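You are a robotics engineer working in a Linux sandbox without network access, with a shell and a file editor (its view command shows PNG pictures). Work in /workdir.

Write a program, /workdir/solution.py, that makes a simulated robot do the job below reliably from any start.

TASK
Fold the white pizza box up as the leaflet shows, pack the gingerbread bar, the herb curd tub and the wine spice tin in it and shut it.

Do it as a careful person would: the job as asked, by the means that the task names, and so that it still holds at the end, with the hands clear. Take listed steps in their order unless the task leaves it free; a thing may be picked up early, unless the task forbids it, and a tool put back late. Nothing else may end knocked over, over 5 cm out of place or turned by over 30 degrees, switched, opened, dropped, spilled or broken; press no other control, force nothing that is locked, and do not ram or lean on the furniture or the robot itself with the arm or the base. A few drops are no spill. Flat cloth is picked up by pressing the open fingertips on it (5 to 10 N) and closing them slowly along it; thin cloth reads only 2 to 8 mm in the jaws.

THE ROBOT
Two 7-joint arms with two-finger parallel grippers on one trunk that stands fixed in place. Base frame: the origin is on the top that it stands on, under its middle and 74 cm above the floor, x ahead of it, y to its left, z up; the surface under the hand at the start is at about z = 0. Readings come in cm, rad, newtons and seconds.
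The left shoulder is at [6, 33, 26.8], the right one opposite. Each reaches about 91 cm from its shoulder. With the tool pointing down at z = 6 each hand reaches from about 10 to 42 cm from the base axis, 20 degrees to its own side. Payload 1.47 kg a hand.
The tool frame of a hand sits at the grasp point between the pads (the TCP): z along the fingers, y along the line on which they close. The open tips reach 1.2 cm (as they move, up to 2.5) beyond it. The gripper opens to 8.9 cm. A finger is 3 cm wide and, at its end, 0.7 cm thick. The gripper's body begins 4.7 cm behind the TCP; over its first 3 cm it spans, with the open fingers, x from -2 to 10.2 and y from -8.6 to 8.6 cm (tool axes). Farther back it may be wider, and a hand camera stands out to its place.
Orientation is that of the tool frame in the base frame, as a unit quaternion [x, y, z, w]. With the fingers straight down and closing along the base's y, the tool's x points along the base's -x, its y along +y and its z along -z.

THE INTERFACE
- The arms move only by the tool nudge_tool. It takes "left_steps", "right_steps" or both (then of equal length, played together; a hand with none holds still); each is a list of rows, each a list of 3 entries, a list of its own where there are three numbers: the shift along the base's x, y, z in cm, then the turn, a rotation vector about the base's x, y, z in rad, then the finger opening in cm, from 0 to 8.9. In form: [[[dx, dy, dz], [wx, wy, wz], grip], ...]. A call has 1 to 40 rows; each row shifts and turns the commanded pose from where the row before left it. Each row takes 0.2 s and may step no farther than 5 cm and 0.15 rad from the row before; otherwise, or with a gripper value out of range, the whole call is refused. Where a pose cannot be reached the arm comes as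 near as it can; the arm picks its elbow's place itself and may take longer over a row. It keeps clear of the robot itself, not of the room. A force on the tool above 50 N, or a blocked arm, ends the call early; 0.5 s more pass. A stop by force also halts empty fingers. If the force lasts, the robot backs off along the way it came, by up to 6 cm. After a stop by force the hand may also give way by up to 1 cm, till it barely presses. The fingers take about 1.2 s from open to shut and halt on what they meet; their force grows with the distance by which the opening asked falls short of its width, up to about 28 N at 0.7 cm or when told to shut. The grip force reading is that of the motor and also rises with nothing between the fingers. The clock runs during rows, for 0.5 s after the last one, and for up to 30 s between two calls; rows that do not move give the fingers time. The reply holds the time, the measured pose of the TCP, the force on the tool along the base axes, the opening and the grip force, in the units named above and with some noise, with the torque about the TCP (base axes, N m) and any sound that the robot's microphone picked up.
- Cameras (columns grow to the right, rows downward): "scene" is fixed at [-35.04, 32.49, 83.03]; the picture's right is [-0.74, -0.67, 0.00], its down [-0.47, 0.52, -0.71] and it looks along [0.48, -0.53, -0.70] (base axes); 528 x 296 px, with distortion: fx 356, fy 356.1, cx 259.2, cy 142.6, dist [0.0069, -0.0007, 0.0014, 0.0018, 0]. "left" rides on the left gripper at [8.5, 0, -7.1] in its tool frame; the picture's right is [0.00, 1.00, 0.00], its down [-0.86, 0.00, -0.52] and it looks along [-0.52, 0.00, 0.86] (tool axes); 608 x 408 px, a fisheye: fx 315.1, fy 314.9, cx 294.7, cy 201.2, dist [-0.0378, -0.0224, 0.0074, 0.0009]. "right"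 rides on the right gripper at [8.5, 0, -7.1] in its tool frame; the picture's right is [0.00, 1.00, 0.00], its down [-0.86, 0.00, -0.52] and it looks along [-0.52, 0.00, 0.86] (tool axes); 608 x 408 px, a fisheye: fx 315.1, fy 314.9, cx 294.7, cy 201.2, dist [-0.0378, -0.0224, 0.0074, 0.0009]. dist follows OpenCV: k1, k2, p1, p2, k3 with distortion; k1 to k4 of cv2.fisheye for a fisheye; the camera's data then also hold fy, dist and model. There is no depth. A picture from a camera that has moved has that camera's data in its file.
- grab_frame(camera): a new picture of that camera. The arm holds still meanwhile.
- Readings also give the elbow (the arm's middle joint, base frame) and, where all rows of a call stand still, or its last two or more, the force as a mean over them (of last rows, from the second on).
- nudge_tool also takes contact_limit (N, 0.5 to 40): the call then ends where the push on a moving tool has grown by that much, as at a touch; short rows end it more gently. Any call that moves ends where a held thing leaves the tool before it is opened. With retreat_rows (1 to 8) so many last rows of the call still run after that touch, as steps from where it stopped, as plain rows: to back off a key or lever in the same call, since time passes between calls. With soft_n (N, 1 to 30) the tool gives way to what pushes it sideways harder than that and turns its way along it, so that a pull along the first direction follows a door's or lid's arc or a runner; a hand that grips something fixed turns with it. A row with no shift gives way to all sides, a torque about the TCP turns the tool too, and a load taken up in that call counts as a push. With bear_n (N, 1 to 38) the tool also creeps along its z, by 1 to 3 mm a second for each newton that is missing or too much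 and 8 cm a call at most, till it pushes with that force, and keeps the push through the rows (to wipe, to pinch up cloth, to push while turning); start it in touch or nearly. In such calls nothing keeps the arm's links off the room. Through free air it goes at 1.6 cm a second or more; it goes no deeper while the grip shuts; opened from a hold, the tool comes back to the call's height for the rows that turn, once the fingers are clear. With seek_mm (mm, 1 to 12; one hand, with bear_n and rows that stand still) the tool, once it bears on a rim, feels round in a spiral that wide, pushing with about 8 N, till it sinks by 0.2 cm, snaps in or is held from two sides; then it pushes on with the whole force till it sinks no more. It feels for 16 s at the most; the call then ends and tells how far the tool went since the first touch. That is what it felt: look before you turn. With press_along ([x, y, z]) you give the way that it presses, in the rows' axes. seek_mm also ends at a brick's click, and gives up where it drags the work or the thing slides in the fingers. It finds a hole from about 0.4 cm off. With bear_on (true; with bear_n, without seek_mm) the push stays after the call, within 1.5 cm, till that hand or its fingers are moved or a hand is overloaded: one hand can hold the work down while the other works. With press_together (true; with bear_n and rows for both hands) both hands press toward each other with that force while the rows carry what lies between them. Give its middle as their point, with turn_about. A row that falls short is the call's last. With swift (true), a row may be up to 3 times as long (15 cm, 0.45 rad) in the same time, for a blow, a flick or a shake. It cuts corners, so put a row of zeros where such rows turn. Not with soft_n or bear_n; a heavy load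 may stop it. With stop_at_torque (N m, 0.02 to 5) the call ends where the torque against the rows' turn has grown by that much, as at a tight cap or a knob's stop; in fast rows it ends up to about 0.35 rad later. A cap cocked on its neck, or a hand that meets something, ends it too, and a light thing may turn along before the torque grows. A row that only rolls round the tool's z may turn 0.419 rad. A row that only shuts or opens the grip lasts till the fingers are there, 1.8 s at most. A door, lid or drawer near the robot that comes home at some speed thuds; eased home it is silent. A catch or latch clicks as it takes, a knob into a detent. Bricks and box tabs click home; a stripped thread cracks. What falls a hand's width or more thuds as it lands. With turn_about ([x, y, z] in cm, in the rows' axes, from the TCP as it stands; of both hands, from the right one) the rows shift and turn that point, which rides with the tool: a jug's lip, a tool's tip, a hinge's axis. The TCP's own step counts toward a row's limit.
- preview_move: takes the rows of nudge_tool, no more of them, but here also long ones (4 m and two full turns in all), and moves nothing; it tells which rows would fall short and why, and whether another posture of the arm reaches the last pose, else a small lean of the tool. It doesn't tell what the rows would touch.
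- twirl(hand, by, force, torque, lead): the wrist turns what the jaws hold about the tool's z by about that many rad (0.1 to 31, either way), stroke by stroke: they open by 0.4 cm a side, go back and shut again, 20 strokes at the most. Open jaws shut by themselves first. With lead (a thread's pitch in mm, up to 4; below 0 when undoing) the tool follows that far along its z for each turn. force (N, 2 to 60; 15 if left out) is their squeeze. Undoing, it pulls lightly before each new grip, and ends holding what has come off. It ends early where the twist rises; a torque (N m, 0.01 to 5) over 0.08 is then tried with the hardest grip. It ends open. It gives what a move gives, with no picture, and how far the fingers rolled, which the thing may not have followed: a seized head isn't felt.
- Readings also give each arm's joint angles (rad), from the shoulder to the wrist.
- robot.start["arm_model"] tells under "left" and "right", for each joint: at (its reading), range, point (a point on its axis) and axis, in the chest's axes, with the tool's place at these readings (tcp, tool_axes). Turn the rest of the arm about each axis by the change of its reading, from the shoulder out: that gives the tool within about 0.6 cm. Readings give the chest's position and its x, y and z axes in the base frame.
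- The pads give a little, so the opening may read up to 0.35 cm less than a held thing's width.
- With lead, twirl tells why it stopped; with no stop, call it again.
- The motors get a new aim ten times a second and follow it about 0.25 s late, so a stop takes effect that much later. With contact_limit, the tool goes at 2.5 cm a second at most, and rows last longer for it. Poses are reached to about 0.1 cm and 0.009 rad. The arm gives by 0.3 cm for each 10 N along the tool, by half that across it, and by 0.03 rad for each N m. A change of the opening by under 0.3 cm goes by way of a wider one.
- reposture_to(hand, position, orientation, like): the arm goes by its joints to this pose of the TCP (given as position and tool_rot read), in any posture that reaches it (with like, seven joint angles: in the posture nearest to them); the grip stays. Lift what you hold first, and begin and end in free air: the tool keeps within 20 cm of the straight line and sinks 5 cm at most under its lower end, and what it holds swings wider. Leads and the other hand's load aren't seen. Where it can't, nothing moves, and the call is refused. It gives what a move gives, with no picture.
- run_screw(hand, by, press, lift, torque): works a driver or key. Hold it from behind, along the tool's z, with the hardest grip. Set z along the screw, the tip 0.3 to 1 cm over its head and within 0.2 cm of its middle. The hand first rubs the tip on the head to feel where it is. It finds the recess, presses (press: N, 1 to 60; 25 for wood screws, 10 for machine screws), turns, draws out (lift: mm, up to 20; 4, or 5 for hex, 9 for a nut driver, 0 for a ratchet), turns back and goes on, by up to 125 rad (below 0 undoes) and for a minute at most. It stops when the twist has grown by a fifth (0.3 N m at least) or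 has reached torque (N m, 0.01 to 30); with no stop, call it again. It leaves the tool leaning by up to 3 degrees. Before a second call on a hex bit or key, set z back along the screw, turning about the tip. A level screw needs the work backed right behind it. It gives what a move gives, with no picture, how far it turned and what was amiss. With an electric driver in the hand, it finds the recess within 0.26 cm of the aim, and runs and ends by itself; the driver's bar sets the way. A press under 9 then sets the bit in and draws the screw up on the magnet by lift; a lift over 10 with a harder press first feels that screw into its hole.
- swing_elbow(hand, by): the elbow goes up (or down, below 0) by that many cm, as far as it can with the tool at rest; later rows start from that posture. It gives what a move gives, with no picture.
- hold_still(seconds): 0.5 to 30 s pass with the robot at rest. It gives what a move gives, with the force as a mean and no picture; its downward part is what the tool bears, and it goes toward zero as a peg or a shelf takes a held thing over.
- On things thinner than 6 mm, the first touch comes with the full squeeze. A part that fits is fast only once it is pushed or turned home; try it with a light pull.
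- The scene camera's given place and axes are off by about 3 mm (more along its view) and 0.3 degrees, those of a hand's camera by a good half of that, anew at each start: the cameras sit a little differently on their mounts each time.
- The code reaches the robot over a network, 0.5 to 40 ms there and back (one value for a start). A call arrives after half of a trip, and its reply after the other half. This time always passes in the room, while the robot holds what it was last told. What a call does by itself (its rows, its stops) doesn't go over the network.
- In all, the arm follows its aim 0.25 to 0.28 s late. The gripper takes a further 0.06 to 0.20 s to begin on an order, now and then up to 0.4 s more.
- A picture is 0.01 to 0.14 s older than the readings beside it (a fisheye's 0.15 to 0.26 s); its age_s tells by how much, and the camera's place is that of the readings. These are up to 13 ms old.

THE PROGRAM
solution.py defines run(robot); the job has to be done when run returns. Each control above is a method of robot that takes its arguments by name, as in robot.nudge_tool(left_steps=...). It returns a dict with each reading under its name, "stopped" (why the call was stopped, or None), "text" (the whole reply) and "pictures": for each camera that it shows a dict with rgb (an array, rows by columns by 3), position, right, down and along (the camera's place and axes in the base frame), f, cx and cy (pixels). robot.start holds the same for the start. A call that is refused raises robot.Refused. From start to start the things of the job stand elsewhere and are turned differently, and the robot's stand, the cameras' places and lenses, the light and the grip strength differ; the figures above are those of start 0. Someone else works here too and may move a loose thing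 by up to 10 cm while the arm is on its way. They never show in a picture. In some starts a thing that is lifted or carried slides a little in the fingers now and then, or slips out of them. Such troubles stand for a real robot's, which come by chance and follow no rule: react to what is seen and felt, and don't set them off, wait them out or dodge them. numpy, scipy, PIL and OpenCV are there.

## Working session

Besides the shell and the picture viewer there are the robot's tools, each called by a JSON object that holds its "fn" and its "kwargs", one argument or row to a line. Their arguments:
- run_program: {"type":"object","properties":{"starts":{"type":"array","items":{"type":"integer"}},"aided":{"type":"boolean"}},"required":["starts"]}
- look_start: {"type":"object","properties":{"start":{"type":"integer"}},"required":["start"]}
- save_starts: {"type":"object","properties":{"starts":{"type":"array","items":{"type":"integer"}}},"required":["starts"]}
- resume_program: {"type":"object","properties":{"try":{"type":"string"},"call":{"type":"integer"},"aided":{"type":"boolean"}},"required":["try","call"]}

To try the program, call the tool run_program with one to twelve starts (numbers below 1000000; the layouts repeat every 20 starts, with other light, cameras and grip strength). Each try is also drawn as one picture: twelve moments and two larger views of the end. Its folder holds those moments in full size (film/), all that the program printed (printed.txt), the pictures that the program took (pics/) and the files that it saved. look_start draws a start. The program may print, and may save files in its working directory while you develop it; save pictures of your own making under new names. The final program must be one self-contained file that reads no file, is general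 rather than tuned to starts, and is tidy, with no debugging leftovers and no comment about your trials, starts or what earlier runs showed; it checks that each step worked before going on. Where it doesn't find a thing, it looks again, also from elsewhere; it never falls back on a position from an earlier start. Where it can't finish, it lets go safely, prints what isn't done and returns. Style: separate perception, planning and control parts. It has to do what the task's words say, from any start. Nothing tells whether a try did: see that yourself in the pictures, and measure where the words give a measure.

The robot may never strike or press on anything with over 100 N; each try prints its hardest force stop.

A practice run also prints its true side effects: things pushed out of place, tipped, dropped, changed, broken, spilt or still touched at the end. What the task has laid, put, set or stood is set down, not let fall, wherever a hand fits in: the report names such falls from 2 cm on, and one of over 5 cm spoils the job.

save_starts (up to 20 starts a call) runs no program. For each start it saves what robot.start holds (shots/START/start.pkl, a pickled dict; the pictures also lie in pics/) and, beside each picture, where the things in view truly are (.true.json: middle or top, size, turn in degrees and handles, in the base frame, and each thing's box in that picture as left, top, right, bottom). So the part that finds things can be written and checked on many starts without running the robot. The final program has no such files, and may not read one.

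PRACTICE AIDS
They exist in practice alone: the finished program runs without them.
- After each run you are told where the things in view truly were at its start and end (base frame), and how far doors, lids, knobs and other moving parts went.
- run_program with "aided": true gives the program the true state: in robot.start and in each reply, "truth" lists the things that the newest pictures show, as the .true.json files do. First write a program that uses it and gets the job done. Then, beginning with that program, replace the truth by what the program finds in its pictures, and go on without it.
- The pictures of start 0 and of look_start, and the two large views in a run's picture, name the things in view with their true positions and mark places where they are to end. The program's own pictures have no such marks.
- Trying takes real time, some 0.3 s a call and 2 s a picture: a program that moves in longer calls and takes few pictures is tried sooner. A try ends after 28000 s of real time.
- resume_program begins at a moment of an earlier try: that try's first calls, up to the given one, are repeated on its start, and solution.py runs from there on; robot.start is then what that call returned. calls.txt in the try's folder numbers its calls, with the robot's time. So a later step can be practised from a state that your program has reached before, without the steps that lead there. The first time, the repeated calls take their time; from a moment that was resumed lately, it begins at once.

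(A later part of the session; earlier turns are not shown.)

```bash
cd /workdir; cat src/50_planner.py
```

```text
# ======================================================================================
# Planning: where the box is to lie, which hand does what, and how the hands get there
# ======================================================================================

CLASH = 20.0


def penalty(gap, wanted):
    """The cost of a gap that is narrower than wanted; one that closes costs a CLASH more."""
    return 5 * np.maximum(wanted - gap, 0) ** 2 + CLASH * (gap < 0.1)


def beyond(value, soft, hard):
    """The cost of a value that passes a soft limit on its way to a hard one."""
    share = (value - soft) / (hard - soft)
    return 3 * np.maximum(share, 0) ** 2 + CLASH * (share > 1)


def ball_gap(first, second):
    """The least gap between two sets of balls, each given as centres and radii."""
    (a, a_radii), (b, b_radii) = first, second
    square = ((a * a).sum(-1)[..., :, None] + (b * b).sum(-1)[..., None, :]
              - 2 * a @ np.swapaxes(b, -1, -2))
    return (np.sqrt(np.abs(square)) - np.add.outer(a_radii, b_radii)).min((-1, -2))


def hidden(eye, points, balls):
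    """For each point, whether one of the balls is in the way from an eye (1 x 3) to it."""
    centres, radii = balls
    along = unit(points - eye) @ np.swapaxes(centres - eye, -1, -2)
    return ((along > 0) & ((length(centres - eye) ** 2 - radii ** 2)[..., None, :] < along ** 2)).any(-1)


def merged(balls):
    """One set of balls from the sets of several moments."""
    centres, radii = balls
    return centres.reshape(*centres.shape[:-3], -1, 3), np.tile(radii, centres.shape[-3])


def swept(ways):
    """The balls that a hand fills at any of these ways."""
    centres, radii = hand_balls([way.grip for way in ways])
    return merged((apply(np.array([way.pose for way in ways]), centres), radii))


class Clearance:
    """Rates postures of the arms and places of the box: 0 is easy, and CLASH or more won't do."""

    def __init__(self, world, arms):
        self.world, self.arms = world, arms
        self.mishaps = {hand: [] for hand in HANDS}

    @staticmethod
    def strain(joints):
        """The cost of joints near their limits, and of a wrist that is nearly straight."""
        _, _, _, elbow, roll, pitch, turn = np.moveaxis(np.abs(joints), -1, 0)
        return (beyond(elbow, 2.72, 3.08) + beyond(roll, 1.7, 2.4) + beyond(turn, 2.6, 2.95)
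                + beyond(pitch, 0.58, 0.2) + beyond(pitch, 2.1, 2.6))

    def in_room(self, hand, balls):
        """The cost of an arm's balls against the room and the robot's own stand."""
        (centres, radii), room = balls, self.world.room

        def gap(distance, part=slice(None)):
            return (distance(centres[..., part, :]) - radii[part]).min(-1)

        return (beyond(length((centres[..., Arm.WRIST, :] - self.arms[hand].shoulder)[..., :2]), 14, 9)
                + penalty(gap(room.leaflet_gap), 2) + penalty(gap(room.wall_gap), 2)
                + penalty(gap(room.mast_gap), 1.5) + penalty(gap(room.pedestal_gap, Arm.BEFORE_ELBOW), 2.2)
                + penalty(gap(lambda points: points[..., 2], Arm.BEHIND_FINGERS), 1))

    def track(self, hand, ways, frames=np.eye(4)):
        """The cost of a run of ways, carried by each of the frames, and the balls at each way."""
        poses = frames[..., None, :, :] @ np.array([way.pose for way in ways])
        return self.run(hand, poses, [way.grip for way in ways])

    def run(self, hand, poses, grips):
        """The cost of going through a run of poses, and the balls at each of them.

        Poses near one at which the hand has had a mishap cost more.
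        """
        joints, reached = self.arms[hand].solve(poses)
        balls = self.arms[hand].balls(joints, grips)
        cost = self.strain(joints) + self.in_room(hand, balls) + 3 * CLASH * ~reached
        for mishap in self.mishaps[hand]:
            cost += 3 * (length(((poses - mishap) * (10, 10, 10, 1)).reshape(*cost.shape, 16)) < 5)
        jump = np.abs(np.diff(joints, axis=-2)).max((-1, -2), initial=0)
        return cost.max(-1) + CLASH * (jump > 2.6), balls

    def box_gap(self, balls):
        (centres, radii), box = balls, self.world.box
        if box is None:
            return np.full(centres.shape[:-2], np.inf)
        return (box.gap(apply(np.linalg.inv(box.frame), centres)) - radii).min(-1)

    def among_things(self, balls, but=None):
        """The cost of balls against the box and the loose goods, leaving out one of these."""
        return penalty(self.box_gap(balls), 1) + sum(
            penalty(ball_gap(balls, good_balls(*each)), 0.8) for each in self.world.goods(but))

    def within_box(self, motion, shapes):
        """The cost of a motion against the panels that it is not meant to touch."""
        centres, radii = balls = swept(motion.keys)
        gaps = [(shape.gap(centres, motion.touches) - radii).min() for shape in shapes]
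        if isinstance(motion, Press):
            gaps += [ball_gap(balls, good_balls(*each)) for each in self.world.packed.items()]
        return penalty(min(gaps) + 0.4, 0.9)

    def lying(self, shape, frames):
        """The cost of the box against the room, and its outline as balls, for each frame.

        Card that lies flat slides under the robot's stand, but nothing may meet the leaflet.
        """
        room, outline = self.world.room, shape.outline()
        points = apply(frames, outline)
        stand, raised = np.minimum(room.mast_gap(points), room.pedestal_gap(points)), outline[:, 2] > 0.8
        cost = (penalty(np.minimum(room.leaflet_gap(points), room.wall_gap(points)).min(-1), 1.5)
                + penalty(stand[..., raised].min(-1, initial=9), 1.5)
                + 0.1 * np.maximum(-stand.min(-1), 0) + 3 * ~room.on_top(points).all(-1))
        return cost, (points, np.full(len(outline), 0.8))

    def intruders(self, balls):
        """For each loose good, whether these balls come too near it."""
        flags = [ball_gap(balls, good_balls(*each)) < 0.7 for each in self.world.goods()]
        return np.stack(flags, -1) if flags else np.zeros(balls[0].shape[:-2] + (0,), bool)


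def crowding(balls):
    """The cost of the balls of one hand or two against each other."""
    return penalty(ball_gap(*balls), 1.5) if len(balls) == 2 else np.zeros(balls[0][0].shape[:-2])


Slide = namedtuple("Slide", "cost cast places balls")
Plan = namedtuple("Plan", "cost cast slide in_the_way balls")


class Stager:
    """Chooses for a step its cast and the box's place, and how the box is slid there.

    Places are chosen from a grid before the robot, with an eye to the steps that are to follow.
    """

    SLIDE_COST = 4.0
    PARK_COST = 2.0
    DRIFTS = (0.5, 3.0)
    GRID = grid(np.arange(12, 35, 2), np.arange(-24, 29, 4), np.arange(0, 360, 15))

    def __init__(self, clearance):
        self.clearance, self.world = clearance, clearance.world
        self.ratings, self.failures = {}, []

    def plan(self, step, later, may_slide, toll=lambda: 0):
        """Later is a list of the steps to come, each with the box as it will find it.

        Toll gives any further cost of the step with the box where the world then has it.
        """
        box = self.world.box
        places = box.place[None]
        costs, casts = self._rate(step, box, places)
        best, slide = 0, None
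        if may_slide and box.ajar > 45:
            ahead = self._ahead(later)
            efforts = self._effort(places, self.GRID)[0]
            totals = self._rating(step, box) + ahead + efforts + self._setback(step, self.GRID)
            here = self._setback(step, places)[0] + toll() + ahead[efforts.argmin()]
            if costs[0] + here > totals.min():
                short = np.argsort(totals)[:60]
                places = np.vstack([places, self.GRID[short]])
                costs, casts = self._rate(step, box, places)
                others = ahead[short] + self._setback(step, places[1:])
                best, slide = self._choose(places, costs + np.r_[here, others], toll)
        frame = on_table(places[best])
        balls = [self.clearance.lying(box.folded(shape), frame)[1] for shape in step.shapes]
        balls += [swept([way.carried(frame) for way in motion.trail]) for _, motion in casts[best]]
        balls += slide.balls if slide else []
        flags = np.any([self.clearance.intruders(each) for each in balls], 0)
        return Plan(costs[best] + (slide.cost if slide else 0), casts[best], slide,
                    [good for (good, _), flag in zip(self.world.goods(), flags) if flag], balls)

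    def _effort(self, starts, goals):
        """What it costs at least to slide the box from each start to each goal."""
        offsets = goals - starts[:, None]
        return self.SLIDE_COST + 0.025 * length(offsets[..., :2]) + 0.012 * np.abs(wrap(offsets[..., 2]))

    def _rating(self, step, box):
        """The cost of a step at each place of the grid.

        The box turns far only with its lid up, and it drifts to its front as the lid is lowered.
        """
        if step.name not in self.ratings:
            near = np.abs(wrap(self.GRID[:, 2] - box.place[2])) <= (135 if box.height_of("flap") > 6 else 50)
            near[near] = self.clearance.lying(box, on_table(self.GRID[near]))[0] < CLASH
            places = self.GRID[near]
            fronts = -on_table(places)[:, :3, 1]
            costs = [self._rate(step, box, places + drift * fronts)[0]
                     for drift in ((0,) if box.ajar > 45 else self.DRIFTS)]
            self.ratings[step.name] = np.full(len(self.GRID), 10 * CLASH)
            self.ratings[step.name][near] = np.max(costs, 0)
        return self.ratings[step.name]

    def _ahead(self, later):
        """For each place of the grid, the least cost of all later steps from there."""
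        ahead = np.zeros(len(self.GRID))
        for step, box in reversed(later):
            ahead = ahead + self._rating(step, box)
            if box.ajar > 45:
                goals = np.argsort(ahead)[:100]
                ahead = np.minimum(ahead, (self._effort(self.GRID, self.GRID[goals]) + ahead[goals]).min(1))
        return ahead

    def _choose(self, places, costs, toll):
        """The index of the best place, the first being the present one, and the slide to it."""
        totals = costs + self._effort(places[:1], places)[0]
        best, slide, least, rated = 0, None, costs[0], []
        for index in np.argsort(totals[1:]) + 1:
            fresh = all(np.abs((places[index] - each) / (5, 5, 10)).max() > 1 for each in rated)
            elsewhere = np.abs(wrap(places[index] - places[0]) / (0.7, 0.7, 2)).max() > 1
            if totals[index] < least and fresh and elsewhere:
                rated.append(places[index])
                candidate = self._slide(places[index])
                with self.world.supposing(box=self.world.box._replace(place=places[index])):
                    total = totals[index] + candidate.cost + toll()
                if total < least:
                    best, slide, least = index, candidate, total
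        return best, slide

    def failed(self, step, poses):
        """Notes that a step went wrong with the hands at these poses, so that it is next tried otherwise."""
        self.failures.append((step.name, self.world.box.place))
        for hand, each in poses.items():
            self.clearance.mishaps[hand].append(each)

    def _setback(self, step, places):
        costs = np.zeros(len(places))
        for place in [place for name, place in self.failures if name == step.name]:
            costs += 2.5 * (self._effort(place[None], places)[0] < self.SLIDE_COST + 0.2)
        return costs

    def _rate(self, step, box, places):
        """For each place, the cost of the best cast of a step, and that cast.

        The two arms are tested against each other only where all else is hopeful.
        """
        clearance, frames = self.clearance, on_table(places)
        shapes = [box.folded(shape) for shape in step.shapes]
        lying = [clearance.lying(shape, frames) for shape in shapes]
        covered = np.any([clearance.intruders(balls) for _, balls in lying], 0)
        casts, cast_costs = self._handy(step.casts, shapes)
        tracks, met = {}, {}
        for role in {role for cast in casts for role in cast}:
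            tracks[role], balls = clearance.track(role[0], role[1].trail, frames)
            met[role] = covered | clearance.intruders(merged(balls))
        bounds = cast_costs[:, None] + np.max([cost for cost, _ in lying], 0) + [
            sum(tracks[role] for role in cast) + self.PARK_COST * np.any([met[role] for role in cast], 0).sum(-1)
            for cast in casts]
        costs, chosen = np.full(len(places), np.inf), bounds.argmin(0)
        hopeful = (bounds < bounds.min() + 8) | (np.arange(len(places)) == 0)
        for index in np.argsort(bounds.min(1)):
            at = np.flatnonzero(hopeful[index] & (bounds[index] < costs - 0.1))
            if len(at):
                exact = bounds[index, at] + crowding([merged(clearance.track(hand, motion.keys, frames[at])[1])
                                                      for hand, motion in casts[index]])
                chosen[at[exact < costs[at]]] = index
                costs[at] = np.minimum(costs[at], exact)
        return np.where(np.isinf(costs), bounds.min(0) + CLASH, costs), [casts[index] for index in chosen]

    def _handy(self, casts, shapes):
        """The casts whose hands best fit the box and each other, and their costs at any place."""
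        motions = {motion for cast in casts for _, motion in cast}
        own = {motion: motion.cost + self.clearance.within_box(motion, shapes) for motion in motions}
        hands = {motion: swept(motion.keys) for motion in motions}
        costs = np.array([sum(own[motion] for _, motion in cast) for cast in casts])
        kept = costs + [crowding([hands[motion] for _, motion in cast]) for cast in casts] < costs.min() + 6
        kept |= not kept.any()
        return list(itertools.compress(casts, kept)), costs[kept]

    def _slide(self, goal):
        """The best way to slide the box to a place, straight or in a bow."""
        clearance, box = self.clearance, self.world.box
        share = np.linspace(0, 1, 13)[:, None]
        bows = grid((0, -4, 4), (0, -8, 8), (0, -15, 15))
        offset = np.r_[goal[:2] - box.place[:2], wrap(goal[2] - box.place[2])]
        paths = box.place + share * offset + bows[:, None] * np.sin(np.pi * share)
        lying, (outlines, radii) = clearance.lying(box, on_table(paths))
        costs = (np.maximum(lying - lying[:, :1], 0).max(1) + np.abs(bows) @ (0.04, 0.04, 0.02)
                 + self.PARK_COST * clearance.intruders((outlines, radii)).any(1).sum(-1))
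        kept = np.argsort(costs)[:3]
        frames = on_table(paths[kept, ::3])
        casts, cast_costs = self._handy(sliding_casts(box, offset[2]), [box])
        tracks, arms = {}, {}
        for role in {role for cast in casts for role in cast}:
            hand, motion = role
            ends = clearance.track(hand, motion.keys, frames[0, [0, -1]])[0].max()
            along, arms[role] = clearance.run(hand, frames @ motion.keys[-1].pose, 0)
            tracks[role] = np.maximum(ends, along)
        totals = [costs[kept] + cost + sum(tracks[role] for role in cast)
                  + crowding([arms[role] for role in cast]).max(1) for cast, cost in zip(casts, cast_costs)]
        cast, path = np.unravel_index(np.argmin(totals), np.shape(totals))
        return Slide(totals[cast][path], casts[cast], paths[kept[path]], [merged((outlines[kept[path]], radii))])


Route = namedtuple("Route", "cost lift postures drop balls")
Pick = namedtuple("Pick", "cost hand turn pitch")
Carry = namedtuple("Carry", "cost pick hover grasp path release goal floor")


class Router:
    """Finds the ways of one hand through the air, past any balls that stand for the other arm."""

    LOW, HIGH = 3.2, 7.6
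    RELAY_COST = 6.0
    RELAY_SPOTS = grid(np.arange(12, 45, 6), np.arange(-48, 43, 6), [0])
    PARKING_SPOTS = grid(np.arange(2, 57, 2), np.arange(-70, 65, 2), [0])
    DETOUR = vec(0.5, 0.7, 0, 0.7, 0.6, 0.7, 0)

    def __init__(self, clearance):
        self.clearance, self.world, self.arms = clearance, clearance.world, clearance.arms

    def _passing(self, hand, balls, obstacles=(), but=None):
        return (self.clearance.in_room(hand, balls) + self.clearance.among_things(balls, but)
                + sum(penalty(ball_gap(balls, each), 2.5) for each in obstacles))

    def routes(self, hand, joints, start, goal, obstacles):
        """Routes, the best first: straight to lift, by the joints to drop, and straight to goal.

        Where no single swing of the joints is free, it is made in two, by way of another posture.
        """
        arm, grip = self.arms[hand], max(start.grip, goal.grip)
        (rising, lifts, firsts), (sinking, drops, lasts) = (
            self._legs(hand, end, grip, obstacles) for end in (start, goal))
        firsts[0] = joints
        swing = partial(self._swing, hand, grip, obstacles)
        costs = rising[:, None] + swing(firsts[:, None], lasts) + sinking
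        options = [(costs[a, b], a, b, [lasts[b]]) for a, b in np.ndindex(costs.shape)]
        if costs.min() > 5:
            share = np.random.default_rng(0).uniform(-1, 1, (150, 7))
            vias = (firsts[1] + lasts[1]) / 2 + share * (self.DETOUR + np.abs(firsts[1] - lasts[1]) / 2)
            vias[:, 2] = 0
            vias = vias[(vias[:, 3] > 0.5) & (vias[:, 5] > 0.5) & (Clearance.strain(vias) < 1)]
            out = rising[:, None] + swing(firsts[:, None], vias)
            back = sinking[:, None] + swing(vias, lasts[:, None])
            options += [(1 + out[a, v] + back[b, v], a, b, [vias[v], lasts[b]])
                        for v, (a, b) in enumerate(zip(out.argmin(0), back.argmin(0)))]
        routes = []
        for cost, a, b, postures in sorted(options, key=lambda option: option[0])[:8]:
            path = np.linspace([firsts[a], *postures[:-1]], postures, 10).reshape(-1, 7)
            routes.append(Route(cost, lifts[a], postures, drops[b], merged(arm.balls(path, grip))))
        return routes

    def _legs(self, hand, end, grip, obstacles):
        """Ways that lie straight off the end of a route, with their costs and their postures."""
        outward = np.sign(self.arms[hand].shoulder[1]) * Y
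        offsets = np.array([0 * Z, 8 * Z, 18 * Z, 8 * Z + 12 * outward, 10 * Z - 8 * X, 10 * Z + 8 * X])
        poses = np.array([between(end.pose, end.shifted(offset).pose, 4) for offset in offsets])
        costs, balls = self.clearance.run(hand, poses, grip)
        costs += 0.05 * length(offsets) + self._passing(hand, balls, obstacles).max(1)
        costs[0] = 0
        return costs, [end.shifted(offset) for offset in offsets], self.arms[hand].solve(poses[:, -1])[0]

    def _swing(self, hand, grip, obstacles, first, last):
        """The cost of going evenly from the joint angles first to those of last."""
        arm, path = self.arms[hand], np.linspace(first, last, 15)
        tips = arm.links(path)[1][..., :3, 3]
        chord = unit(tips[-1] - tips[0])
        off_line = length(np.cross(tips - tips[0], chord)).max(0)
        sag = np.minimum(tips[0], tips[-1])[..., 2] - tips[..., 2].min(0)
        centres, radii = balls = arm.balls(path[1:], grip)
        costs = self._passing(hand, balls, obstacles)
        lowest = (centres[..., 2] - radii).min((0, -1))
        return (costs.max(0) + costs.mean(0) - costs[-1] + penalty(lowest - 1, 3) + 0.1 * np.abs(last - first).max(-1)
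                + (beyond(off_line, 15, 20) + beyond(sag, 3, 5)) / 4)

    def viewpoint(self, hand, joints, points, obstacles, other_eye=None):
        """A way from which the hand's camera sees points from above, and leaves them in the other's sight."""
        side, target = np.sign(self.arms[hand].shoulder[1]), (points.min(0) + points.max(0)) / 2
        offsets = grid((0, -5, 5, 10, 16), (22, 16, 10, 0, -10, 30, 40, 50), (45, 52))
        ways = [viewing(target * (1, 1, 0) + offset * (1, side, 1), target, top)
                for top in (X, -X, Y, -Y) for offset in offsets]
        poses = np.array([way.pose for way in ways])
        costs, (centres, radii) = self.clearance.run(hand, poses[:, None], 0)
        costs += self._passing(hand, (centres[:, 0], radii + 1.5), obstacles)
        costs += 0.25 * np.abs(self.arms[hand].solve(poses)[0] - joints).max(-1)
        unseen = ~in_picture(poses, points)
        for balls in obstacles:
            unseen |= hidden(apply(poses, np.array([CAMERA_MOUNT])), points, balls)
        if other_eye is not None:
            costs += 6 * hidden(other_eye, points, (centres[:, 0], radii)).mean(-1)
        return ways[np.argmin(costs + 6 * unseen.mean(-1) + np.tile(0.12 * length(offsets - offsets[0]), 4))]

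    def picks(self, good):
        """The handy ways to take hold of a good where it stands, the best first."""
        place, picks = self.world.loose[good], []
        turns = np.arange(0, 360, 180 if good is BAR else 15)
        frames = on_table(place + np.outer(turns, Z))
        for hand, pitch in itertools.product(HANDS, (0, -12, 12, -24, 24)):
            grasp = grasp_on(good, pitch).opened(good.width + 2.5)
            costs, balls = self.clearance.track(hand, [grasp.shifted(7 * Z), grasp], frames)
            costs = costs + self.clearance.among_things(merged(balls), good) + abs(pitch) / 30
            costs += 0.02 * length(place[:2] - self.arms[hand].shoulder[:2])
            picks += [Pick(cost, hand, turn, pitch) for cost, turn in zip(costs, turns)]
        best = {}
        for pick in sorted(picks):
            best.setdefault((pick.hand, pick.pitch, pick.turn // 120), pick)
        return [pick for pick in best.values() if pick.cost < min(picks).cost + 5]

    def _room_at(self, good, spots, needed):
        """The cost of standing a good at each spot, clear of the needed balls."""
        room, box = self.world.room, self.world.box
        balls = spots[:, None] * (1, 1, 0) + Z, vec(good.length / 2)
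        others = [good_balls(*each) for each in self.world.goods(good)]
        others += [self.clearance.lying(box, box.frame)[1], room.stand_balls(), *needed]
        gaps = np.min([ball_gap(balls, each) for each in others] + [room.leaflet_gap(balls[0][:, 0]) - 8], 0)
        return penalty(gaps / 3, 1.5) + 3 * CLASH * ~room.on_top(spots, good.length / 2 + 3)

    def packing(self, good, picks):
        """The carry into the box, or else to a spot on the table from which that is easier."""
        best = self._berthing(good, picks)
        least = best.cost - self.RELAY_COST
        if least < 3:
            return best
        spots = self.RELAY_SPOTS[self._room_at(good, self.RELAY_SPOTS, []) < 3]
        for count in (4, 50):
            relays = [self._best_carry(good, picks, spot + grid([0], [0], range(0, 360, 30)), 0.0, count)
                      for spot in spots]
            for relay in sorted(relays, key=lambda carry: carry.cost):
                if relay.cost + 1.5 < least:
                    with self.world.supposing(loose={**self.world.loose, good: relay.goal}):
                        total = relay.cost + self._berthing(good, self.picks(good)).cost
                    if total < least:
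                        best, least = relay, total
            if least < CLASH:
                break
        return best

    def awkwardness(self, good):
        """What speaks against packing a good with the box where it is; a relay can make up for the carry."""
        picks = self.picks(good)
        taking = min(picks).cost
        return max(taking - 4, 0) + np.clip(self._berthing(good, picks).cost - taking - 5, 0, 16)

    def parking(self, good, picks, needed):
        """The carry to a free spot of the table that is out of the way and within easy reach."""
        spots, place = self.PARKING_SPOTS, self.world.loose[good]
        reach = np.min([length(spots - arm.shoulder * (1, 1, 0)) for arm in self.arms.values()], 0)
        costs = (self._room_at(good, spots, needed) + beyond(reach, 26, 17)
                 + 0.1 * np.maximum(45 - length(spots - 22 * X), 0) + 0.04 * length(spots - place * (1, 1, 0)))
        best, rated = None, []
        for spot, cost in zip(spots[np.argsort(costs)], np.sort(costs)):
            if best and (cost + min(picks).cost > best.cost - 1 or len(rated) > 25):
                break
            if all(length(spot - each) > 5 for each in rated):
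                rated.append(spot)
                carry = self._best_carry(good, picks, spot + grid([0], [0], range(0, 360, 45)), 0.0, 6)
                if best is None or carry.cost + cost < best.cost:
                    best = carry._replace(cost=carry.cost + cost)
        return best

    def _berthing(self, good, picks):
        goals = [self.world.box.to_base(good.berth + turn * Z) for turn in (0, 180)]
        return self._best_carry(good, picks, goals, CARD)

    def _best_carry(self, good, picks, goals, floor, count=12):
        """The best of so many carries, those that end most easily at one of the goals."""
        ends = [pick.cost + self.clearance.track(pick.hand, [grasp_on(good, pick.pitch)], on_table(goals))[0]
                for pick in picks]
        hopeful = zip(*np.unravel_index(np.argsort(ends, axis=None)[:count], np.shape(ends)))
        return min((self.carry(good, picks[p], goals[g], floor) for p, g in hopeful), key=lambda carry: carry.cost)

    def carry(self, good, pick, goal, floor):
        """The best way to carry a good to a place at floor height; it is lifted no higher than needed."""
        start = self.world.loose[good] + pick.turn * Z
        share, turn = np.linspace(0, 1, 25)[:, None], wrap(goal[2] - start[2])
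        bows = grid((0, -7, 7, -15, 15, -25, 25), (0.6, 1, 1.7), (turn, turn - np.copysign(360, turn)))
        chord = (goal - start) * (1, 1, 0)
        width, timing, turns = bows.T[..., None, None]
        paths = (start + share * chord + width * np.sin(np.pi * share ** timing) * unit(np.cross(Z, chord))
                 + turns * np.clip(1.5 * share ** timing - 0.1, 0, 1) * Z)
        frames, grasp = shift(self.LOW * Z) @ on_table(paths), grasp_on(good, pick.pitch)
        rim = good_rim(good)
        near = self.clearance.box_gap((apply(frames, rim), 0)) < 3
        frames[..., 2, 3] += (self.HIGH - self.LOW) * maximum_filter1d(near, 3, axis=1)
        costs, balls = self.clearance.run(pick.hand, frames @ grasp.pose, good.width)
        load, room = apply(frames, rim), self.world.room
        passing = (self._passing(pick.hand, balls, but=good) + penalty(self.clearance.box_gap((load, 0)), 0.7)
                   + penalty(np.minimum.reduce([room.leaflet_gap(load), room.mast_gap(load),
                                                room.pedestal_gap(load)]).min(-1), 2))
        costs = pick.cost + costs + passing.max(1) + np.abs(bows - Y) @ (0.04, 0.1, 0.005) + 0.1 * near.sum(1)
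        best = costs.argmin()
        first = grasp.carried(on_table(start))
        return Carry(costs[best], pick, first.shifted(7 * Z).opened(good.width + 2.5), first,
                     [grasp.carried(frame).opened(0) for frame in frames[best]],
                     grasp.carried(shift(floor * Z) @ on_table(paths[best, -1])), goal, floor)
```

```bash
cd /workdir; cat src/40_motions.py
```

```text
# ======================================================================================
# Planning: what one hand can do to the box, in the box frame
# ======================================================================================

class Motion:
    """Its keys are the ways that span it, from the one it hovers at to the one it leaves at.

    It may touch the panels in touches, and cost is what speaks against it at any place.
    """
    keys = ()
    touches = ()
    cost = 0.0

    @cached_property
    def trail(self):
        """The keys, with more ways between those that lie far apart."""
        ways = self.keys[:1]
        for start, end in zip(self.keys, self.keys[1:]):
            offset, turn = difference(start.pose, end.pose)
            count = int((length(offset) + 12 * length(turn)) / 10) + 1
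            ways += [Way(each, end.grip) for each in between(start.pose, end.pose, count)]
        return ways


def slope(angle):
    """The direction that rises from Y by this angle."""
    return vec(0, cos(angle), sin(angle))


def lid_point(back, lid, along, inward=0.0):
    """A point so far along the lid from its hinge, and so far off its inner face."""
    return (vec(0, END_Y, CARD / 2) + WALL * slope(back) + along * slope(back + lid)
            + inward * slope(back + lid + 90))


def finger_corner(point, rotation, toward):
    """The way that puts on a point the wide edge of the closed fingers that faces a direction."""
    return tip_at(point, rotation, along=FINGER_THICKNESS * np.sign(rotation[:, 1] @ toward))


class Press(Motion):
    """Closed fingers that hold a flat panel down."""

    def __init__(self, x, y, camera, lean=0 * Z, cost=0.0):
        rotation = down(camera, lean)
        lowest = PAD_HALF_WIDTH * abs(rotation[2, 0]) + FINGER_THICKNESS * abs(rotation[2, 1])
        self.contact = tip_at(vec(x, y, CARD + lowest), rotation)
        self.keys = [self.contact.backed(8), self.contact]
        self.cost = cost + length(lean) / 40


class PadStroke(Motion):
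    """The pad of the outer finger at a panel's free edge, in the plane across a hinge."""

    def __init__(self, hinge, outward, camera):
        self.hinge, self.outward = hinge, outward
        self.rotation = down(camera, 6 * outward)

    def at(self, out, up, grip):
        along = np.sign(self.rotation[:, 1] @ self.outward) * grip / 2
        return tip_at(self.hinge + out * self.outward + up * Z, self.rotation, grip, along=along)


class Peel(PadStroke):
    """Pushes on the edge of a flat panel and lifts it by friction, which breaks its crease.

    The arc lists the angles that the edge goes through, with the slack that it is given there.
    """

    def __init__(self, hinge, outward, camera, reach, grip, push, arc, touches):
        super().__init__(hinge, outward, camera)
        self.reach, self.grip, self.push, self.arc, self.touches = reach, grip, push, arc, touches
        self.start = reach + 0.9
        self.keys = [self.at(self.start, 8, grip), self.at(self.start, 0, grip),
                     self.lift(reach - 1, 0)[-1], self.at(self.start, 8, grip)]

    def lift(self, out, up):
        return [self.at((out + slack) * cos(angle), up + (out + slack) * sin(angle), self.grip)
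                for angle, slack in self.arc]

    def leave(self):
        return [self.at(self.reach - 0.9, 3.8, self.grip), self.at(self.start, 3.6, self.grip)]


def side_peel(sx, y, camera):
    arc = ((4, 0), (14, -0.1), (28, -0.1), (42, -0.05), (52, 0))
    return Peel(vec(sx * SIDE_X, y, 0), sx * X, camera, WALL, 4.5, 14, arc, [side_of(sx)])


def front_peel(x, camera):
    arc = ((3, 0), (10, 0), (20, 0.05), (30, 0.1), (40, 0.15), (50, 0.25), (60, 0.3))
    return Peel(vec(x, -13.85, 0), -Y, camera, 5.15, 5.0, 12, arc, FRONT)


class SideFold(PadStroke):
    """Straddles the edge of a lifted side and takes it far past upright, to spring back to upright."""

    def __init__(self, sx, y, camera, now):
        super().__init__(vec(sx * SIDE_X, y, 0), sx * X, camera)
        self.touches = [side_of(sx), ear_of(sx, -1), ear_of(sx, 1)]
        if now < 32:
            self.rise = [self.at(out, up, 3.5) for out, up in (
                (5.6, 0.55), (4.6, 0.55), (4.15, 1.2), (3.75, 1.8), (3.35, 2.3), (2.8, 2.8), (2.1, 3.1))]
        else:
            self.rise = [self.at(WALL * cos(now) + 1.6, WALL * sin(now) - 1.7, 3.5)]
        self.keys = [self.rise[0].shifted(7.5 * Z), self.rise[0], self.face(90), self.face(165), self.at(1.2, 8, 2.5)]
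        self.rise += [self.face(angle) for angle in (75, 90, 105, 120, 130, 140, 150, 158) if angle > now]

    def face(self, angle):
        radius = 3.9 + 0.02 * max(angle - 158, 0)
        return self.at(radius * cos(angle) + 0.15 * sin(angle),
                       0.15 + radius * sin(angle) - 0.15 * cos(angle), 2.5)


class EarFold(Motion):
    """Closed fingers that swing an ear far in, so that it springs back to square."""

    def __init__(self, sx, sy, camera):
        self.sx, self.sy, self.rotation = sx, sy, down(camera)
        self.touches = [ear_of(sx, sy), side_of(sx)]
        self.cost = abs(camera @ Y)
        self.swing = [self.at(angle) for angle in range(-68, 164, 11)]
        self.release = [self.at(angle) for angle in (147, 129, 111, 93, 75)]
        self.keys = [self.swing[0].shifted(6.5 * Z), self.swing[0], self.at(70), self.swing[-1],
                     self.at(75).shifted(6.5 * Z)]

    def at(self, angle):
        along = cos(angle) * self.sy * Y - sin(angle) * self.sx * X
        behind = sin(angle) * self.sy * Y + cos(angle) * self.sx * X
        clear = np.abs(behind @ self.rotation) @ (PAD_HALF_WIDTH, FINGER_THICKNESS, 0) + CARD / 2
        return tip_at(vec(self.sx * SIDE_X, self.sy * EAR_Y, 1.2) + 4 * along + clear * behind, self.rotation)


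class FrontRoll(Motion):
    """The narrow side of the closed fingers rolls the front wall over the ears, into its slots."""

    touches = [*FRONT, ear_of(-1, -1), ear_of(1, -1)]

    def __init__(self, sx, tilt):
        def at(x, out, up, lean, edge, tilted=0):
            rotation = down(-Y, -lean * Y + tilted * X)
            return tip_at(vec(sx * x, -END_Y - out, up), rotation, across=edge * PAD_HALF_WIDTH)

        self.cost = abs(tilt) / 40
        self.rise = [at(4.4, out, up, 8, -1, tilt) for out, up in (
            (11.85, 0.45), (9.6, 0.45), (9, 1.8), (8.3, 3.1), (6.6, 5), (4.3, 6.4))]
        self.rise += [at(3, 1.5, 7.2, 8, -1, tilt), at(2, -1, 7.6, 8, -1)]
        self.roll = [at(1, -2.6, 7.3, 10, -1), at(1, -3.9, 6.4, 12, -1)]
        self.roll += [at(1, out, up, lean, 1) for out, up, lean in (
            (-3.7, 5.7, 12), (-3.6, 4.6, 10), (-3.2, 3.3, 6), (-2.5, 2.3, 2), (-2.6, 1.6, 0),
            (-2.7, 0.8, 0), (-2.6, 0.45, 0))]
        self.shove = [at(1, out, 0.45, 0, 1) for out in (-1.6, -0.8, -0.2, 0.3, 0.8, 1.3)]
        self.leave = [at(1, -2.5, 0.8, 0, 1), at(1, -3.5, 4, 0, 1), at(1, -3.5, 7, 6, 1)]
        self.keys = [self.rise[0].shifted(7 * Z), self.rise[0], self.rise[-1], self.roll[2],
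                     self.roll[3], self.roll[-1], self.on_rim(sx, 8)]

    @staticmethod
    def on_rim(x, height):
        return tip_at(vec(x, -8.2, height), down(-Y))


def tilted(way, tilt):
    """A way that rides with the tray as that is tipped onto its front edge."""
    return way.carried(turn_about(-8.8 * Y, X, tilt))


class SideGrip(Motion):
    """Pinches an upright side from above, to slide the box."""

    def __init__(self, sx, y, camera):
        self.grasp = tip_at(vec(sx * SIDE_X, y, 2.2), down(camera))
        self.keys = [self.grasp.shifted(6 * Z).opened(3.5), self.grasp.opened(3.5)]
        self.touches = [side_of(sx)]
        self.cost = abs(y) / 20


class TrayTilt(Motion):
    """Pinches the front wall to tip the tray, which lifts the flap, and then holds the base."""

    TILT = 20
    WIDE = 7.0

    def __init__(self, sx, camera):
        fingers = -cos(10) * Z - sin(10) * sx * X
        self.grasp = tip_at(vec(4.5 * sx, -8.3, 1.6), pointing(fingers, camera))
        self.above = self.grasp.shifted(8 * Z).opened(self.WIDE)
        self.press = Press(0, 0, camera, 4 * Y)
        self.keys = [self.above.opened(3.5), self.grasp.opened(self.WIDE), tilted(self.grasp, self.TILT),
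                     self.press.contact]
        self.touches = FrontRoll.touches


class FlapGrip(Motion):
    """Pinches the flap from its free edge, and with it sets the back wall, the lid and the flap.

    A stance is the three angles. The hand is skewed sideways, so that it passes the other one.
    """

    touches = ["lid", "flap", wing_of(-1), wing_of(1)]

    def __init__(self, skew, camera, capture, stances, tilt=0):
        self.skew, self.camera, self.stances, self.tilt = skew, camera, stances, tilt
        self.opening = 7.0 if tilt else 5.0
        self.capture = capture
        self.grasp = tilted(self.at(capture), tilt)
        self.cost = abs(abs(skew) - 25) / 30 + 2 * (tilt > 0 and abs(skew) > 25)
        self.keys = [self.grasp.backed(7).opened(self.opening), self.grasp.opened(self.opening),
                     *map(self.at, stances), self.at(stances[-1]).backed(7).opened(4)]

    def at(self, stance, slack=0.0):
        back, lid, flap = stance
        edge = slope(back + lid + flap)
        point = (lid_point(back, lid, LID + slack) + (1.2 + 0.75 * abs(sin(self.skew))) * edge
                 + 2 * np.sign(self.skew) * X)
        return tip_at(point, pointing(-cos(self.skew) * edge - sin(self.skew) * X, self.camera))


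class WingGrip(Motion):
    """Pinches a wing of the raised lid and rolls it far in."""

    def __init__(self, sx, sense, back, lid, now):
        self.sx, self.sense, self.back, self.lid = sx, sense, back, lid
        self.touches = [wing_of(sx), "lid", "flap"]
        self.cost = 0.3 * (sense > 0)
        first = max(35, now)
        self.grasp = self.at(first)
        self.roll = [self.at(angle) for angle in stages(first, 125, 7)]
        self.release = [self.at(angle) for angle in (110, 95, 80, 68)]
        self.keys = [self.grasp.backed(6).opened(6.5), self.grasp.opened(6.5), self.at(80),
                     self.roll[-1], self.release[-1].backed(7).opened(2.5)]

    def at(self, angle):
        across = cos(angle) * self.sx * X + sin(angle) * slope(self.back + self.lid + 90)
        fingers = -cos(48) * slope(self.back + self.lid) - sin(48) * across
        point = lid_point(self.back, self.lid, 8.7) + self.sx * WING_X * X + 2.4 * across
        return tip_at(point, pointing(fingers, self.sense * across))


class WingPeg(Motion):
    """One of two closed hands that squeeze the wings and carry the lid until they are inside.

    A stance is the angles of the back wall and the lid, and how far the hands pull ahead of
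    them, which keeps the back wall upright so that the wings pass the back ears.
    """

    STANCES = ((55, 30, 0.8), (72, 42, 3.0), (86, 52, 5.0), (90, 62, 6.0), (90, 74, 6.2))

    def __init__(self, sx, back, lid, camera_out, leans, splay):
        self.sx, self.start, self.leans, self.splay = sx, (back, lid, 0), leans, splay
        self.sense = 1 if camera_out else -1
        self.cost = 0.5 * (not camera_out) + np.abs(np.subtract(leans, 12)) @ (0.04, 0.02)
        self.touches = ["lid", "flap", wing_of(sx), side_of(sx)]
        self.beside = self.at(self.start, 10.8)
        last = self.at(self.STANCES[-1], 9.8)
        self.keys = [self.beside.shifted(5 * Z), self.beside, *map(self.at, (self.start, *self.STANCES[:3])),
                     last, last.shifted(7 * Z)]

    def at(self, stance, out=7.15):
        back, lid, pull = stance
        point = lid_point(back, lid, 10.5, 1.7) + self.sx * out * X - pull * Y
        lean = np.interp(back + lid, (114, 163), self.leans)
        rotation = spin(X, lean) @ down(self.sense * self.sx * X, self.splay * self.sx * X)
        return tip_at(point, rotation, across=-self.sense * PAD_HALF_WIDTH)


def closing_lid_point(ajar, along, outward=0.0):
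    """A point along the lid, and off it, as it stands ajar by an angle on the upright back wall."""
    return vec(0, 8.85, 4.95) + along * slope(180 - ajar) + outward * slope(90 - ajar)


class LidFinger(Motion):
    """Closed fingers that press the lid down."""

    touches = [*LID_CHAIN, wing_of(-1), wing_of(1)]

    def __init__(self, camera, lean, ajar, along):
        self.rotation = down(camera, 12 * Y + lean * X)
        self.ajar, self.along, self.cost = ajar, along, abs(lean) / 20
        self.keys = [self.at(ajar, 5), self.at(4), self.at(8, 7)]

    def at(self, ajar, off=0.0):
        lift = PAD_HALF_WIDTH * abs(self.rotation[2, 0]) * Z
        return finger_corner(closing_lid_point(ajar, self.along, off) + lift, self.rotation, -Y)


class FlapFinger(Motion):
    """Closed fingers that fold the flap under the lid and guide it behind the front wall."""

    touches = ["lid", "flap", *FRONT]

    def __init__(self, camera, lean, ajar):
        self.rotation = down(camera, -20 * Y + lean * X)
        self.ajar, self.cost = ajar, abs(lean) / 20
        self.lowest = 6.15 + 1.2 * abs(sin(lean))
        self.keys = [self.at(ajar, 20, 4), self.at(ajar), self.at(8), self.at(8).shifted(7 * Z - 5 * Y)]

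    def at(self, ajar, droop=102, off=0.0):
        """The way on the flap as it droops by an angle; it keeps above the front wall."""
        edge = closing_lid_point(ajar, LID)
        reach = min(2.9, (edge[2] - self.lowest) / sin(droop))
        point = edge + reach * slope(180 + droop) + (0.15 + off) * slope(90 + droop)
        return finger_corner(point, self.rotation, Y)


def grasp_on(good, pitch):
    """The way that grips a good, in the good's frame, leaning by pitch toward the camera."""
    height = max(good.grasp_height, 0.3 + PAD_HALF_WIDTH * abs(sin(pitch)))
    point = height * Z + (height - good.height / 2) * np.tan(np.radians(pitch)) * X
    return tip_at(point, down(X, pitch * X), good.width)


class Berthing(Motion):
    """Sets a good down at its berth in the box."""

    def __init__(self, good, turn):
        berth = shift(CARD * Z) @ on_table(good.berth + turn * Z)
        grasp = grasp_on(good, 0).carried(berth).opened(good.width + 0.8)
        self.keys = [grasp.shifted(7 * Z), grasp]


# ======================================================================================
# Planning: the steps of the leaflet
# ======================================================================================

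class Step(namedtuple("Step", "name action casts shapes outcomes doubts")):
    """One thing to do to the box.

    A cast is one choice of (hand, motion) pairs that does it, by the action of that name. Shapes
    are folds that the box goes through, outcomes those it may be left in (the wanted one first),
    and doubts the spreads of the angles that are measured afterwards.
    """


def either_way(workers, helpers):
    return [((hand, worker), (other(hand), helper))
            for worker in workers for helper in helpers for hand in HANDS]


def either_hand(motions):
    return [((hand, motion),) for motion in motions for hand in HANDS]


def holders(spots, leans=(0 * Z,)):
    return [Press(x, y, camera, lean) for x, y in spots for lean in leans for camera in (X, -X, Y, -Y)]


def side_step(sx, box):
    """A flat side is peeled off the table first, with the holder in line with the push."""
    name, casts = side_of(sx), []
    if box.angles[name] < 9:
        for y in (-4.5, 0, 4.5):
            helpers = holders([(-sx * x, 0.8 * y) for x in (1.5, 3)], [-sx * a * X for a in (8, 18)])
            casts += either_way([side_peel(sx, y, s * Y) for s in SIGNS], helpers)
        return Step(f"lift the {name}", "peel", casts, [{name: 10}, {name: 52}],
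                    [{name: 19}, {}], {name: 12})
    for y in (-4.5, 4.5):
        spots = [(-sx * x, -np.sign(y) * across) for x, across in ((5.5, 1), (4.5, 4), (2.5, 5))]
        helpers = holders(spots, [0 * Z, -10 * sx * X, -10 * np.sign(y) * Y])
        casts += either_way([SideFold(sx, y, s * Y, box.angles[name]) for s in SIGNS], helpers)
    ears = [ear_of(sx, sy) for sy in SIGNS]
    return Step(f"fold up the {name}", "fold_side", casts, [{name: 10}, {name: 60}, {name: 140}],
                [{name: 92, **dict.fromkeys(ears, -40)}, {name: 76, **dict.fromkeys(ears, -15)}, {name: 55}, {}],
                {name: 10, **dict.fromkeys(ears, 10)})


def ear_step(sx, sy, box):
    name = ear_of(sx, sy)
    workers = [EarFold(sx, sy, camera) for camera in (X, -X, Y, -Y)]
    helpers = holders([(0, -6.5 * sy), (0, -11 * sy), (-4 * sx, -5 * sy), (0, 10 + 12 * (sy > 0))])
    return Step(f"fold in the {name}", "fold_ear", either_way(workers, helpers), [{}],
                [{name: 82}, {name: 50}, {name: 10}, {}], {name: 12, side_of(sx): 4})


def front_folds(*angles):
    return dict(zip(FRONT, angles))


def front_step(box):
    """The flat front wall is curled first, so that the fingers can get under it."""
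    if box.height_of("inner wall") < 0.9:
        casts = [cast for sx in SIGNS for cast in either_way(
            [front_peel(4.4 * sx, s * X) for s in SIGNS], holders([(3.5 * sx, 0), (3.5 * sx, 5)]))]
        return Step("lift the front wall", "peel", casts, [front_folds(5, 40, 0)],
                    [front_folds(2, 8, 8), {}], front_folds(3, 8, 8))
    casts = [cast for sx in SIGNS for cast in either_way(
        [FrontRoll(sx, tilt) for tilt in (-8, 0, 8)],
        holders([(0, 7.5), (-2 * sx, 7.5)], [0 * Z, 10 * Y, 15 * X, -15 * X]))]
    return Step("roll the front wall into its slots", "roll_front", casts,
                [front_folds(10, 0, 0), front_folds(50, 10, 10), front_folds(90, 20, 20)],
                [front_folds(90, 83, 96), front_folds(40, 50, 35), front_folds(20, 50, 30),
                 front_folds(30, 15, 15), {}],
                front_folds(8, 8, 8))


def lid_folds(*angles):
    return dict(zip(LID_CHAIN, angles))


def flap_grips(capture, stances, skews, tilt=0):
    return [FlapGrip(s * skew, camera, capture, stances, tilt)
            for skew in skews for s in SIGNS for camera in (X, -X)]


def lid_holders(y=-3):
    return holders([(-3, y), (3, y)], [0 * Z, -10 * Y, 10 * X, -10 * X])


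def lid_step(box):
    """While the lid lies flat, the tray is tipped so that the other hand can take the flap."""
    back, lid, flap = box.stance
    if box.height_of("flap") < 6:
        workers = flap_grips((back - 5, lid - 4, 34), [(25, 8, 15), (42, 8, 8), (60, 8, 0), (36, 6, 0)],
                             (0, 10, 25, 40), TrayTilt.TILT)
        helpers = [TrayTilt(sx, s * X) for sx in SIGNS for s in SIGNS]
        return Step("lift the lid", "lift_lid", either_way(workers, helpers),
                    [lid_folds(6, 0), lid_folds(20, 0), lid_folds(60, 8)],
                    [lid_folds(26, 4, 3), lid_folds(5, 16, 3), {}], lid_folds(12, 6, 10))
    stances = [(40, 8, 0), (60, 8, 0), (78, 8, -4), (92, 10, -8), (52, 8, 0)]
    return Step("raise the back wall and the lid", "raise_lid",
                either_way(flap_grips(box.stance, stances, (10, 25, 40)), lid_holders(-1.5)),
                [{}, lid_folds(60, 8), lid_folds(90, 12)], [lid_folds(40, 6, 0), {}], lid_folds(12, 8, 10))


def flap_step(box):
    stances = [(56, 48, -10), (38, 20, 30), (35, 14, 75), (34, 14, 115), (38, 19, 60)]
    return Step("crease the lid and fold in the flap", "bend_lid",
                either_way(flap_grips(box.stance, stances, (10, 25, 40)), lid_holders()),
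                [{}, lid_folds(56, 48), lid_folds(34, 14)],
                [lid_folds(39, 15, 58), lid_folds(39, 15, 20), {}], lid_folds(8, 8, 15))


def wing_step(sx, box):
    name = wing_of(sx)
    workers = [WingGrip(sx, s, *box.stance[:2], box.angles[name]) for s in SIGNS]
    return Step(f"fold in the {name}", "fold_wing", either_way(workers, lid_holders()), [{}],
                [{name: 64}, {name: 30}, {}], {name: 12, **lid_folds(5, 5)})


def berth_step(good):
    casts = either_hand([Berthing(good, turn) for turn in (0, 180)])
    return Step(f"pack the {good.name}", None, casts, [{}], [{}], {})


def lies_well(good, place, to_come):
    """Tells whether a good at a place in the box frame is inside and leaves the others their room."""
    rim = apply(on_table(place), good_rim(good))
    inside = (np.abs(rim[:, :2] - 0.3 * Y[:2]) < (7.2, 7.7)).all()
    return inside and all((np.abs(rim - each.berth)[:, :2] > (each.length / 2, each.width / 2 + 1.1)).any(1).all()
                          for each in to_come)


PEG_LEANS = ((25, 25), (12, 12), (12, -12), (0, 0), (0, -12), (0, -25))
PEG_SPLAYS = ((True, 5), (False, 10))
HALF_SHUT = {**lid_folds(85, 66), wing_of(-1): 88, wing_of(1): 88}
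SHUT = {**HALF_SHUT, **lid_folds(88, 92, 87)}
FLAP_OUTSIDE = lid_folds(88, 87, 35)


def tucked(box):
    return box.ajar < 11 and box.angles["flap"] > 78


def closing_step(box):
    """The lid is lowered until its wings are inside, its flap is tucked in, and it is pressed."""
    if box.ajar > 55:
        pegs = [[WingPeg(sx, *box.stance[:2], camera_out, leans, splay) for camera_out, splay in PEG_SPLAYS
                 for leans in PEG_LEANS] for sx in SIGNS]
        return Step("lower the lid with its wings inside", "lower_lid", either_way(*pegs),
                    [{}, lid_folds(72, 42), HALF_SHUT], [HALF_SHUT, lid_folds(50, 35), {}], lid_folds(8, 12, 12))
    if tucked(box):
        pressers = [LidFinger(camera, lean, box.ajar, 12) for camera in (X, -X) for lean in (-12, 0, 12)]
        return Step("press the lid shut", "press_lid", either_hand(pressers), [{}], [SHUT, {}, FLAP_OUTSIDE],
                    lid_folds(4, 6))
    guides = [FlapFinger(s * X, lean, min(box.ajar, 22)) for s in SIGNS for lean in (-20, -10, 0, 10, 20)]
    pressers = [LidFinger(s * X, lean, box.ajar, 5) for s in SIGNS for lean in (-12, 0, 12)]
    return Step("tuck in the flap", "tuck_flap", either_way(guides, pressers), [{}],
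                [lid_folds(88, 85, 91), lid_folds(86, 80, 88), lid_folds(87, 72, 62), {}, lid_folds(45, 30)],
                lid_folds(4, 6, 8))


def sliding_casts(box, turn):
    """The box is slid by a side that stands, or else by pressing on it; one hand can't turn it so."""
    standing = [sx for sx in SIGNS if abs(box.angles[side_of(sx)] - 90) < 15]
    if standing:
        return either_hand([SideGrip(sx, y, s * Y) for sx in standing for y in (0, -4, 4) for s in SIGNS])
    sides = [10.5 * sx for sx in SIGNS if box.angles[side_of(sx)] < 5]
    spots = [*itertools.product((-5, 5), (-16, -11, -4, 4, 11, 20)), *itertools.product(sides, (-11, -5, 0, 6))]
    presses = {spot: holders([spot]) for spot in spots}
    casts = [cast for a, b in itertools.combinations(spots, 2) if 11 <= abs(a[1] - b[1]) <= 24
             for cast in either_way(presses[a], presses[b])]
    if abs(turn) < 8:
        casts += either_hand([Press(x, y, camera, cost=2 + abs(turn) / 2) for x in (-5, 0, 5) for y in (-4, 4)
                              for camera in (X, -X, Y, -Y)])
    return casts


class Task(namedtuple("Task", "name next_step done")):
    """A line of the leaflet: next_step(box) gives what is to do for it, until done(box)."""


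def fold_task(name, next_step, least):
    return Task(f"folding the {name}", next_step, lambda box: box.angles[name] >= least)


FOLDING = [*(fold_task(side_of(sx), partial(side_step, sx), 84) for sx in SIGNS),
           *(fold_task(ear_of(sx, sy), partial(ear_step, sx, sy), 65) for sy in SIGNS for sx in SIGNS),
           Task("rolling the front wall", front_step, lambda box: box.locked),
           fold_task("back wall", lid_step, 27),
           fold_task("flap", flap_step, 42),
           *(fold_task(wing_of(sx), partial(wing_step, sx), 48) for sx in SIGNS)]
CLOSING = [Task("tucking the lid in", closing_step, tucked),
           Task("pressing the lid shut", closing_step, lambda box: box.ajar < 5)]


def foreseen(box, tasks):
    """The steps that these tasks will take if all goes well, each with the box as it finds it."""
    steps = []
    for task in tasks:
        while not task.done(box):
            steps.append((task.next_step(box), box))
            box = box.folded(steps[-1][0].outcomes[0])
    return steps
```

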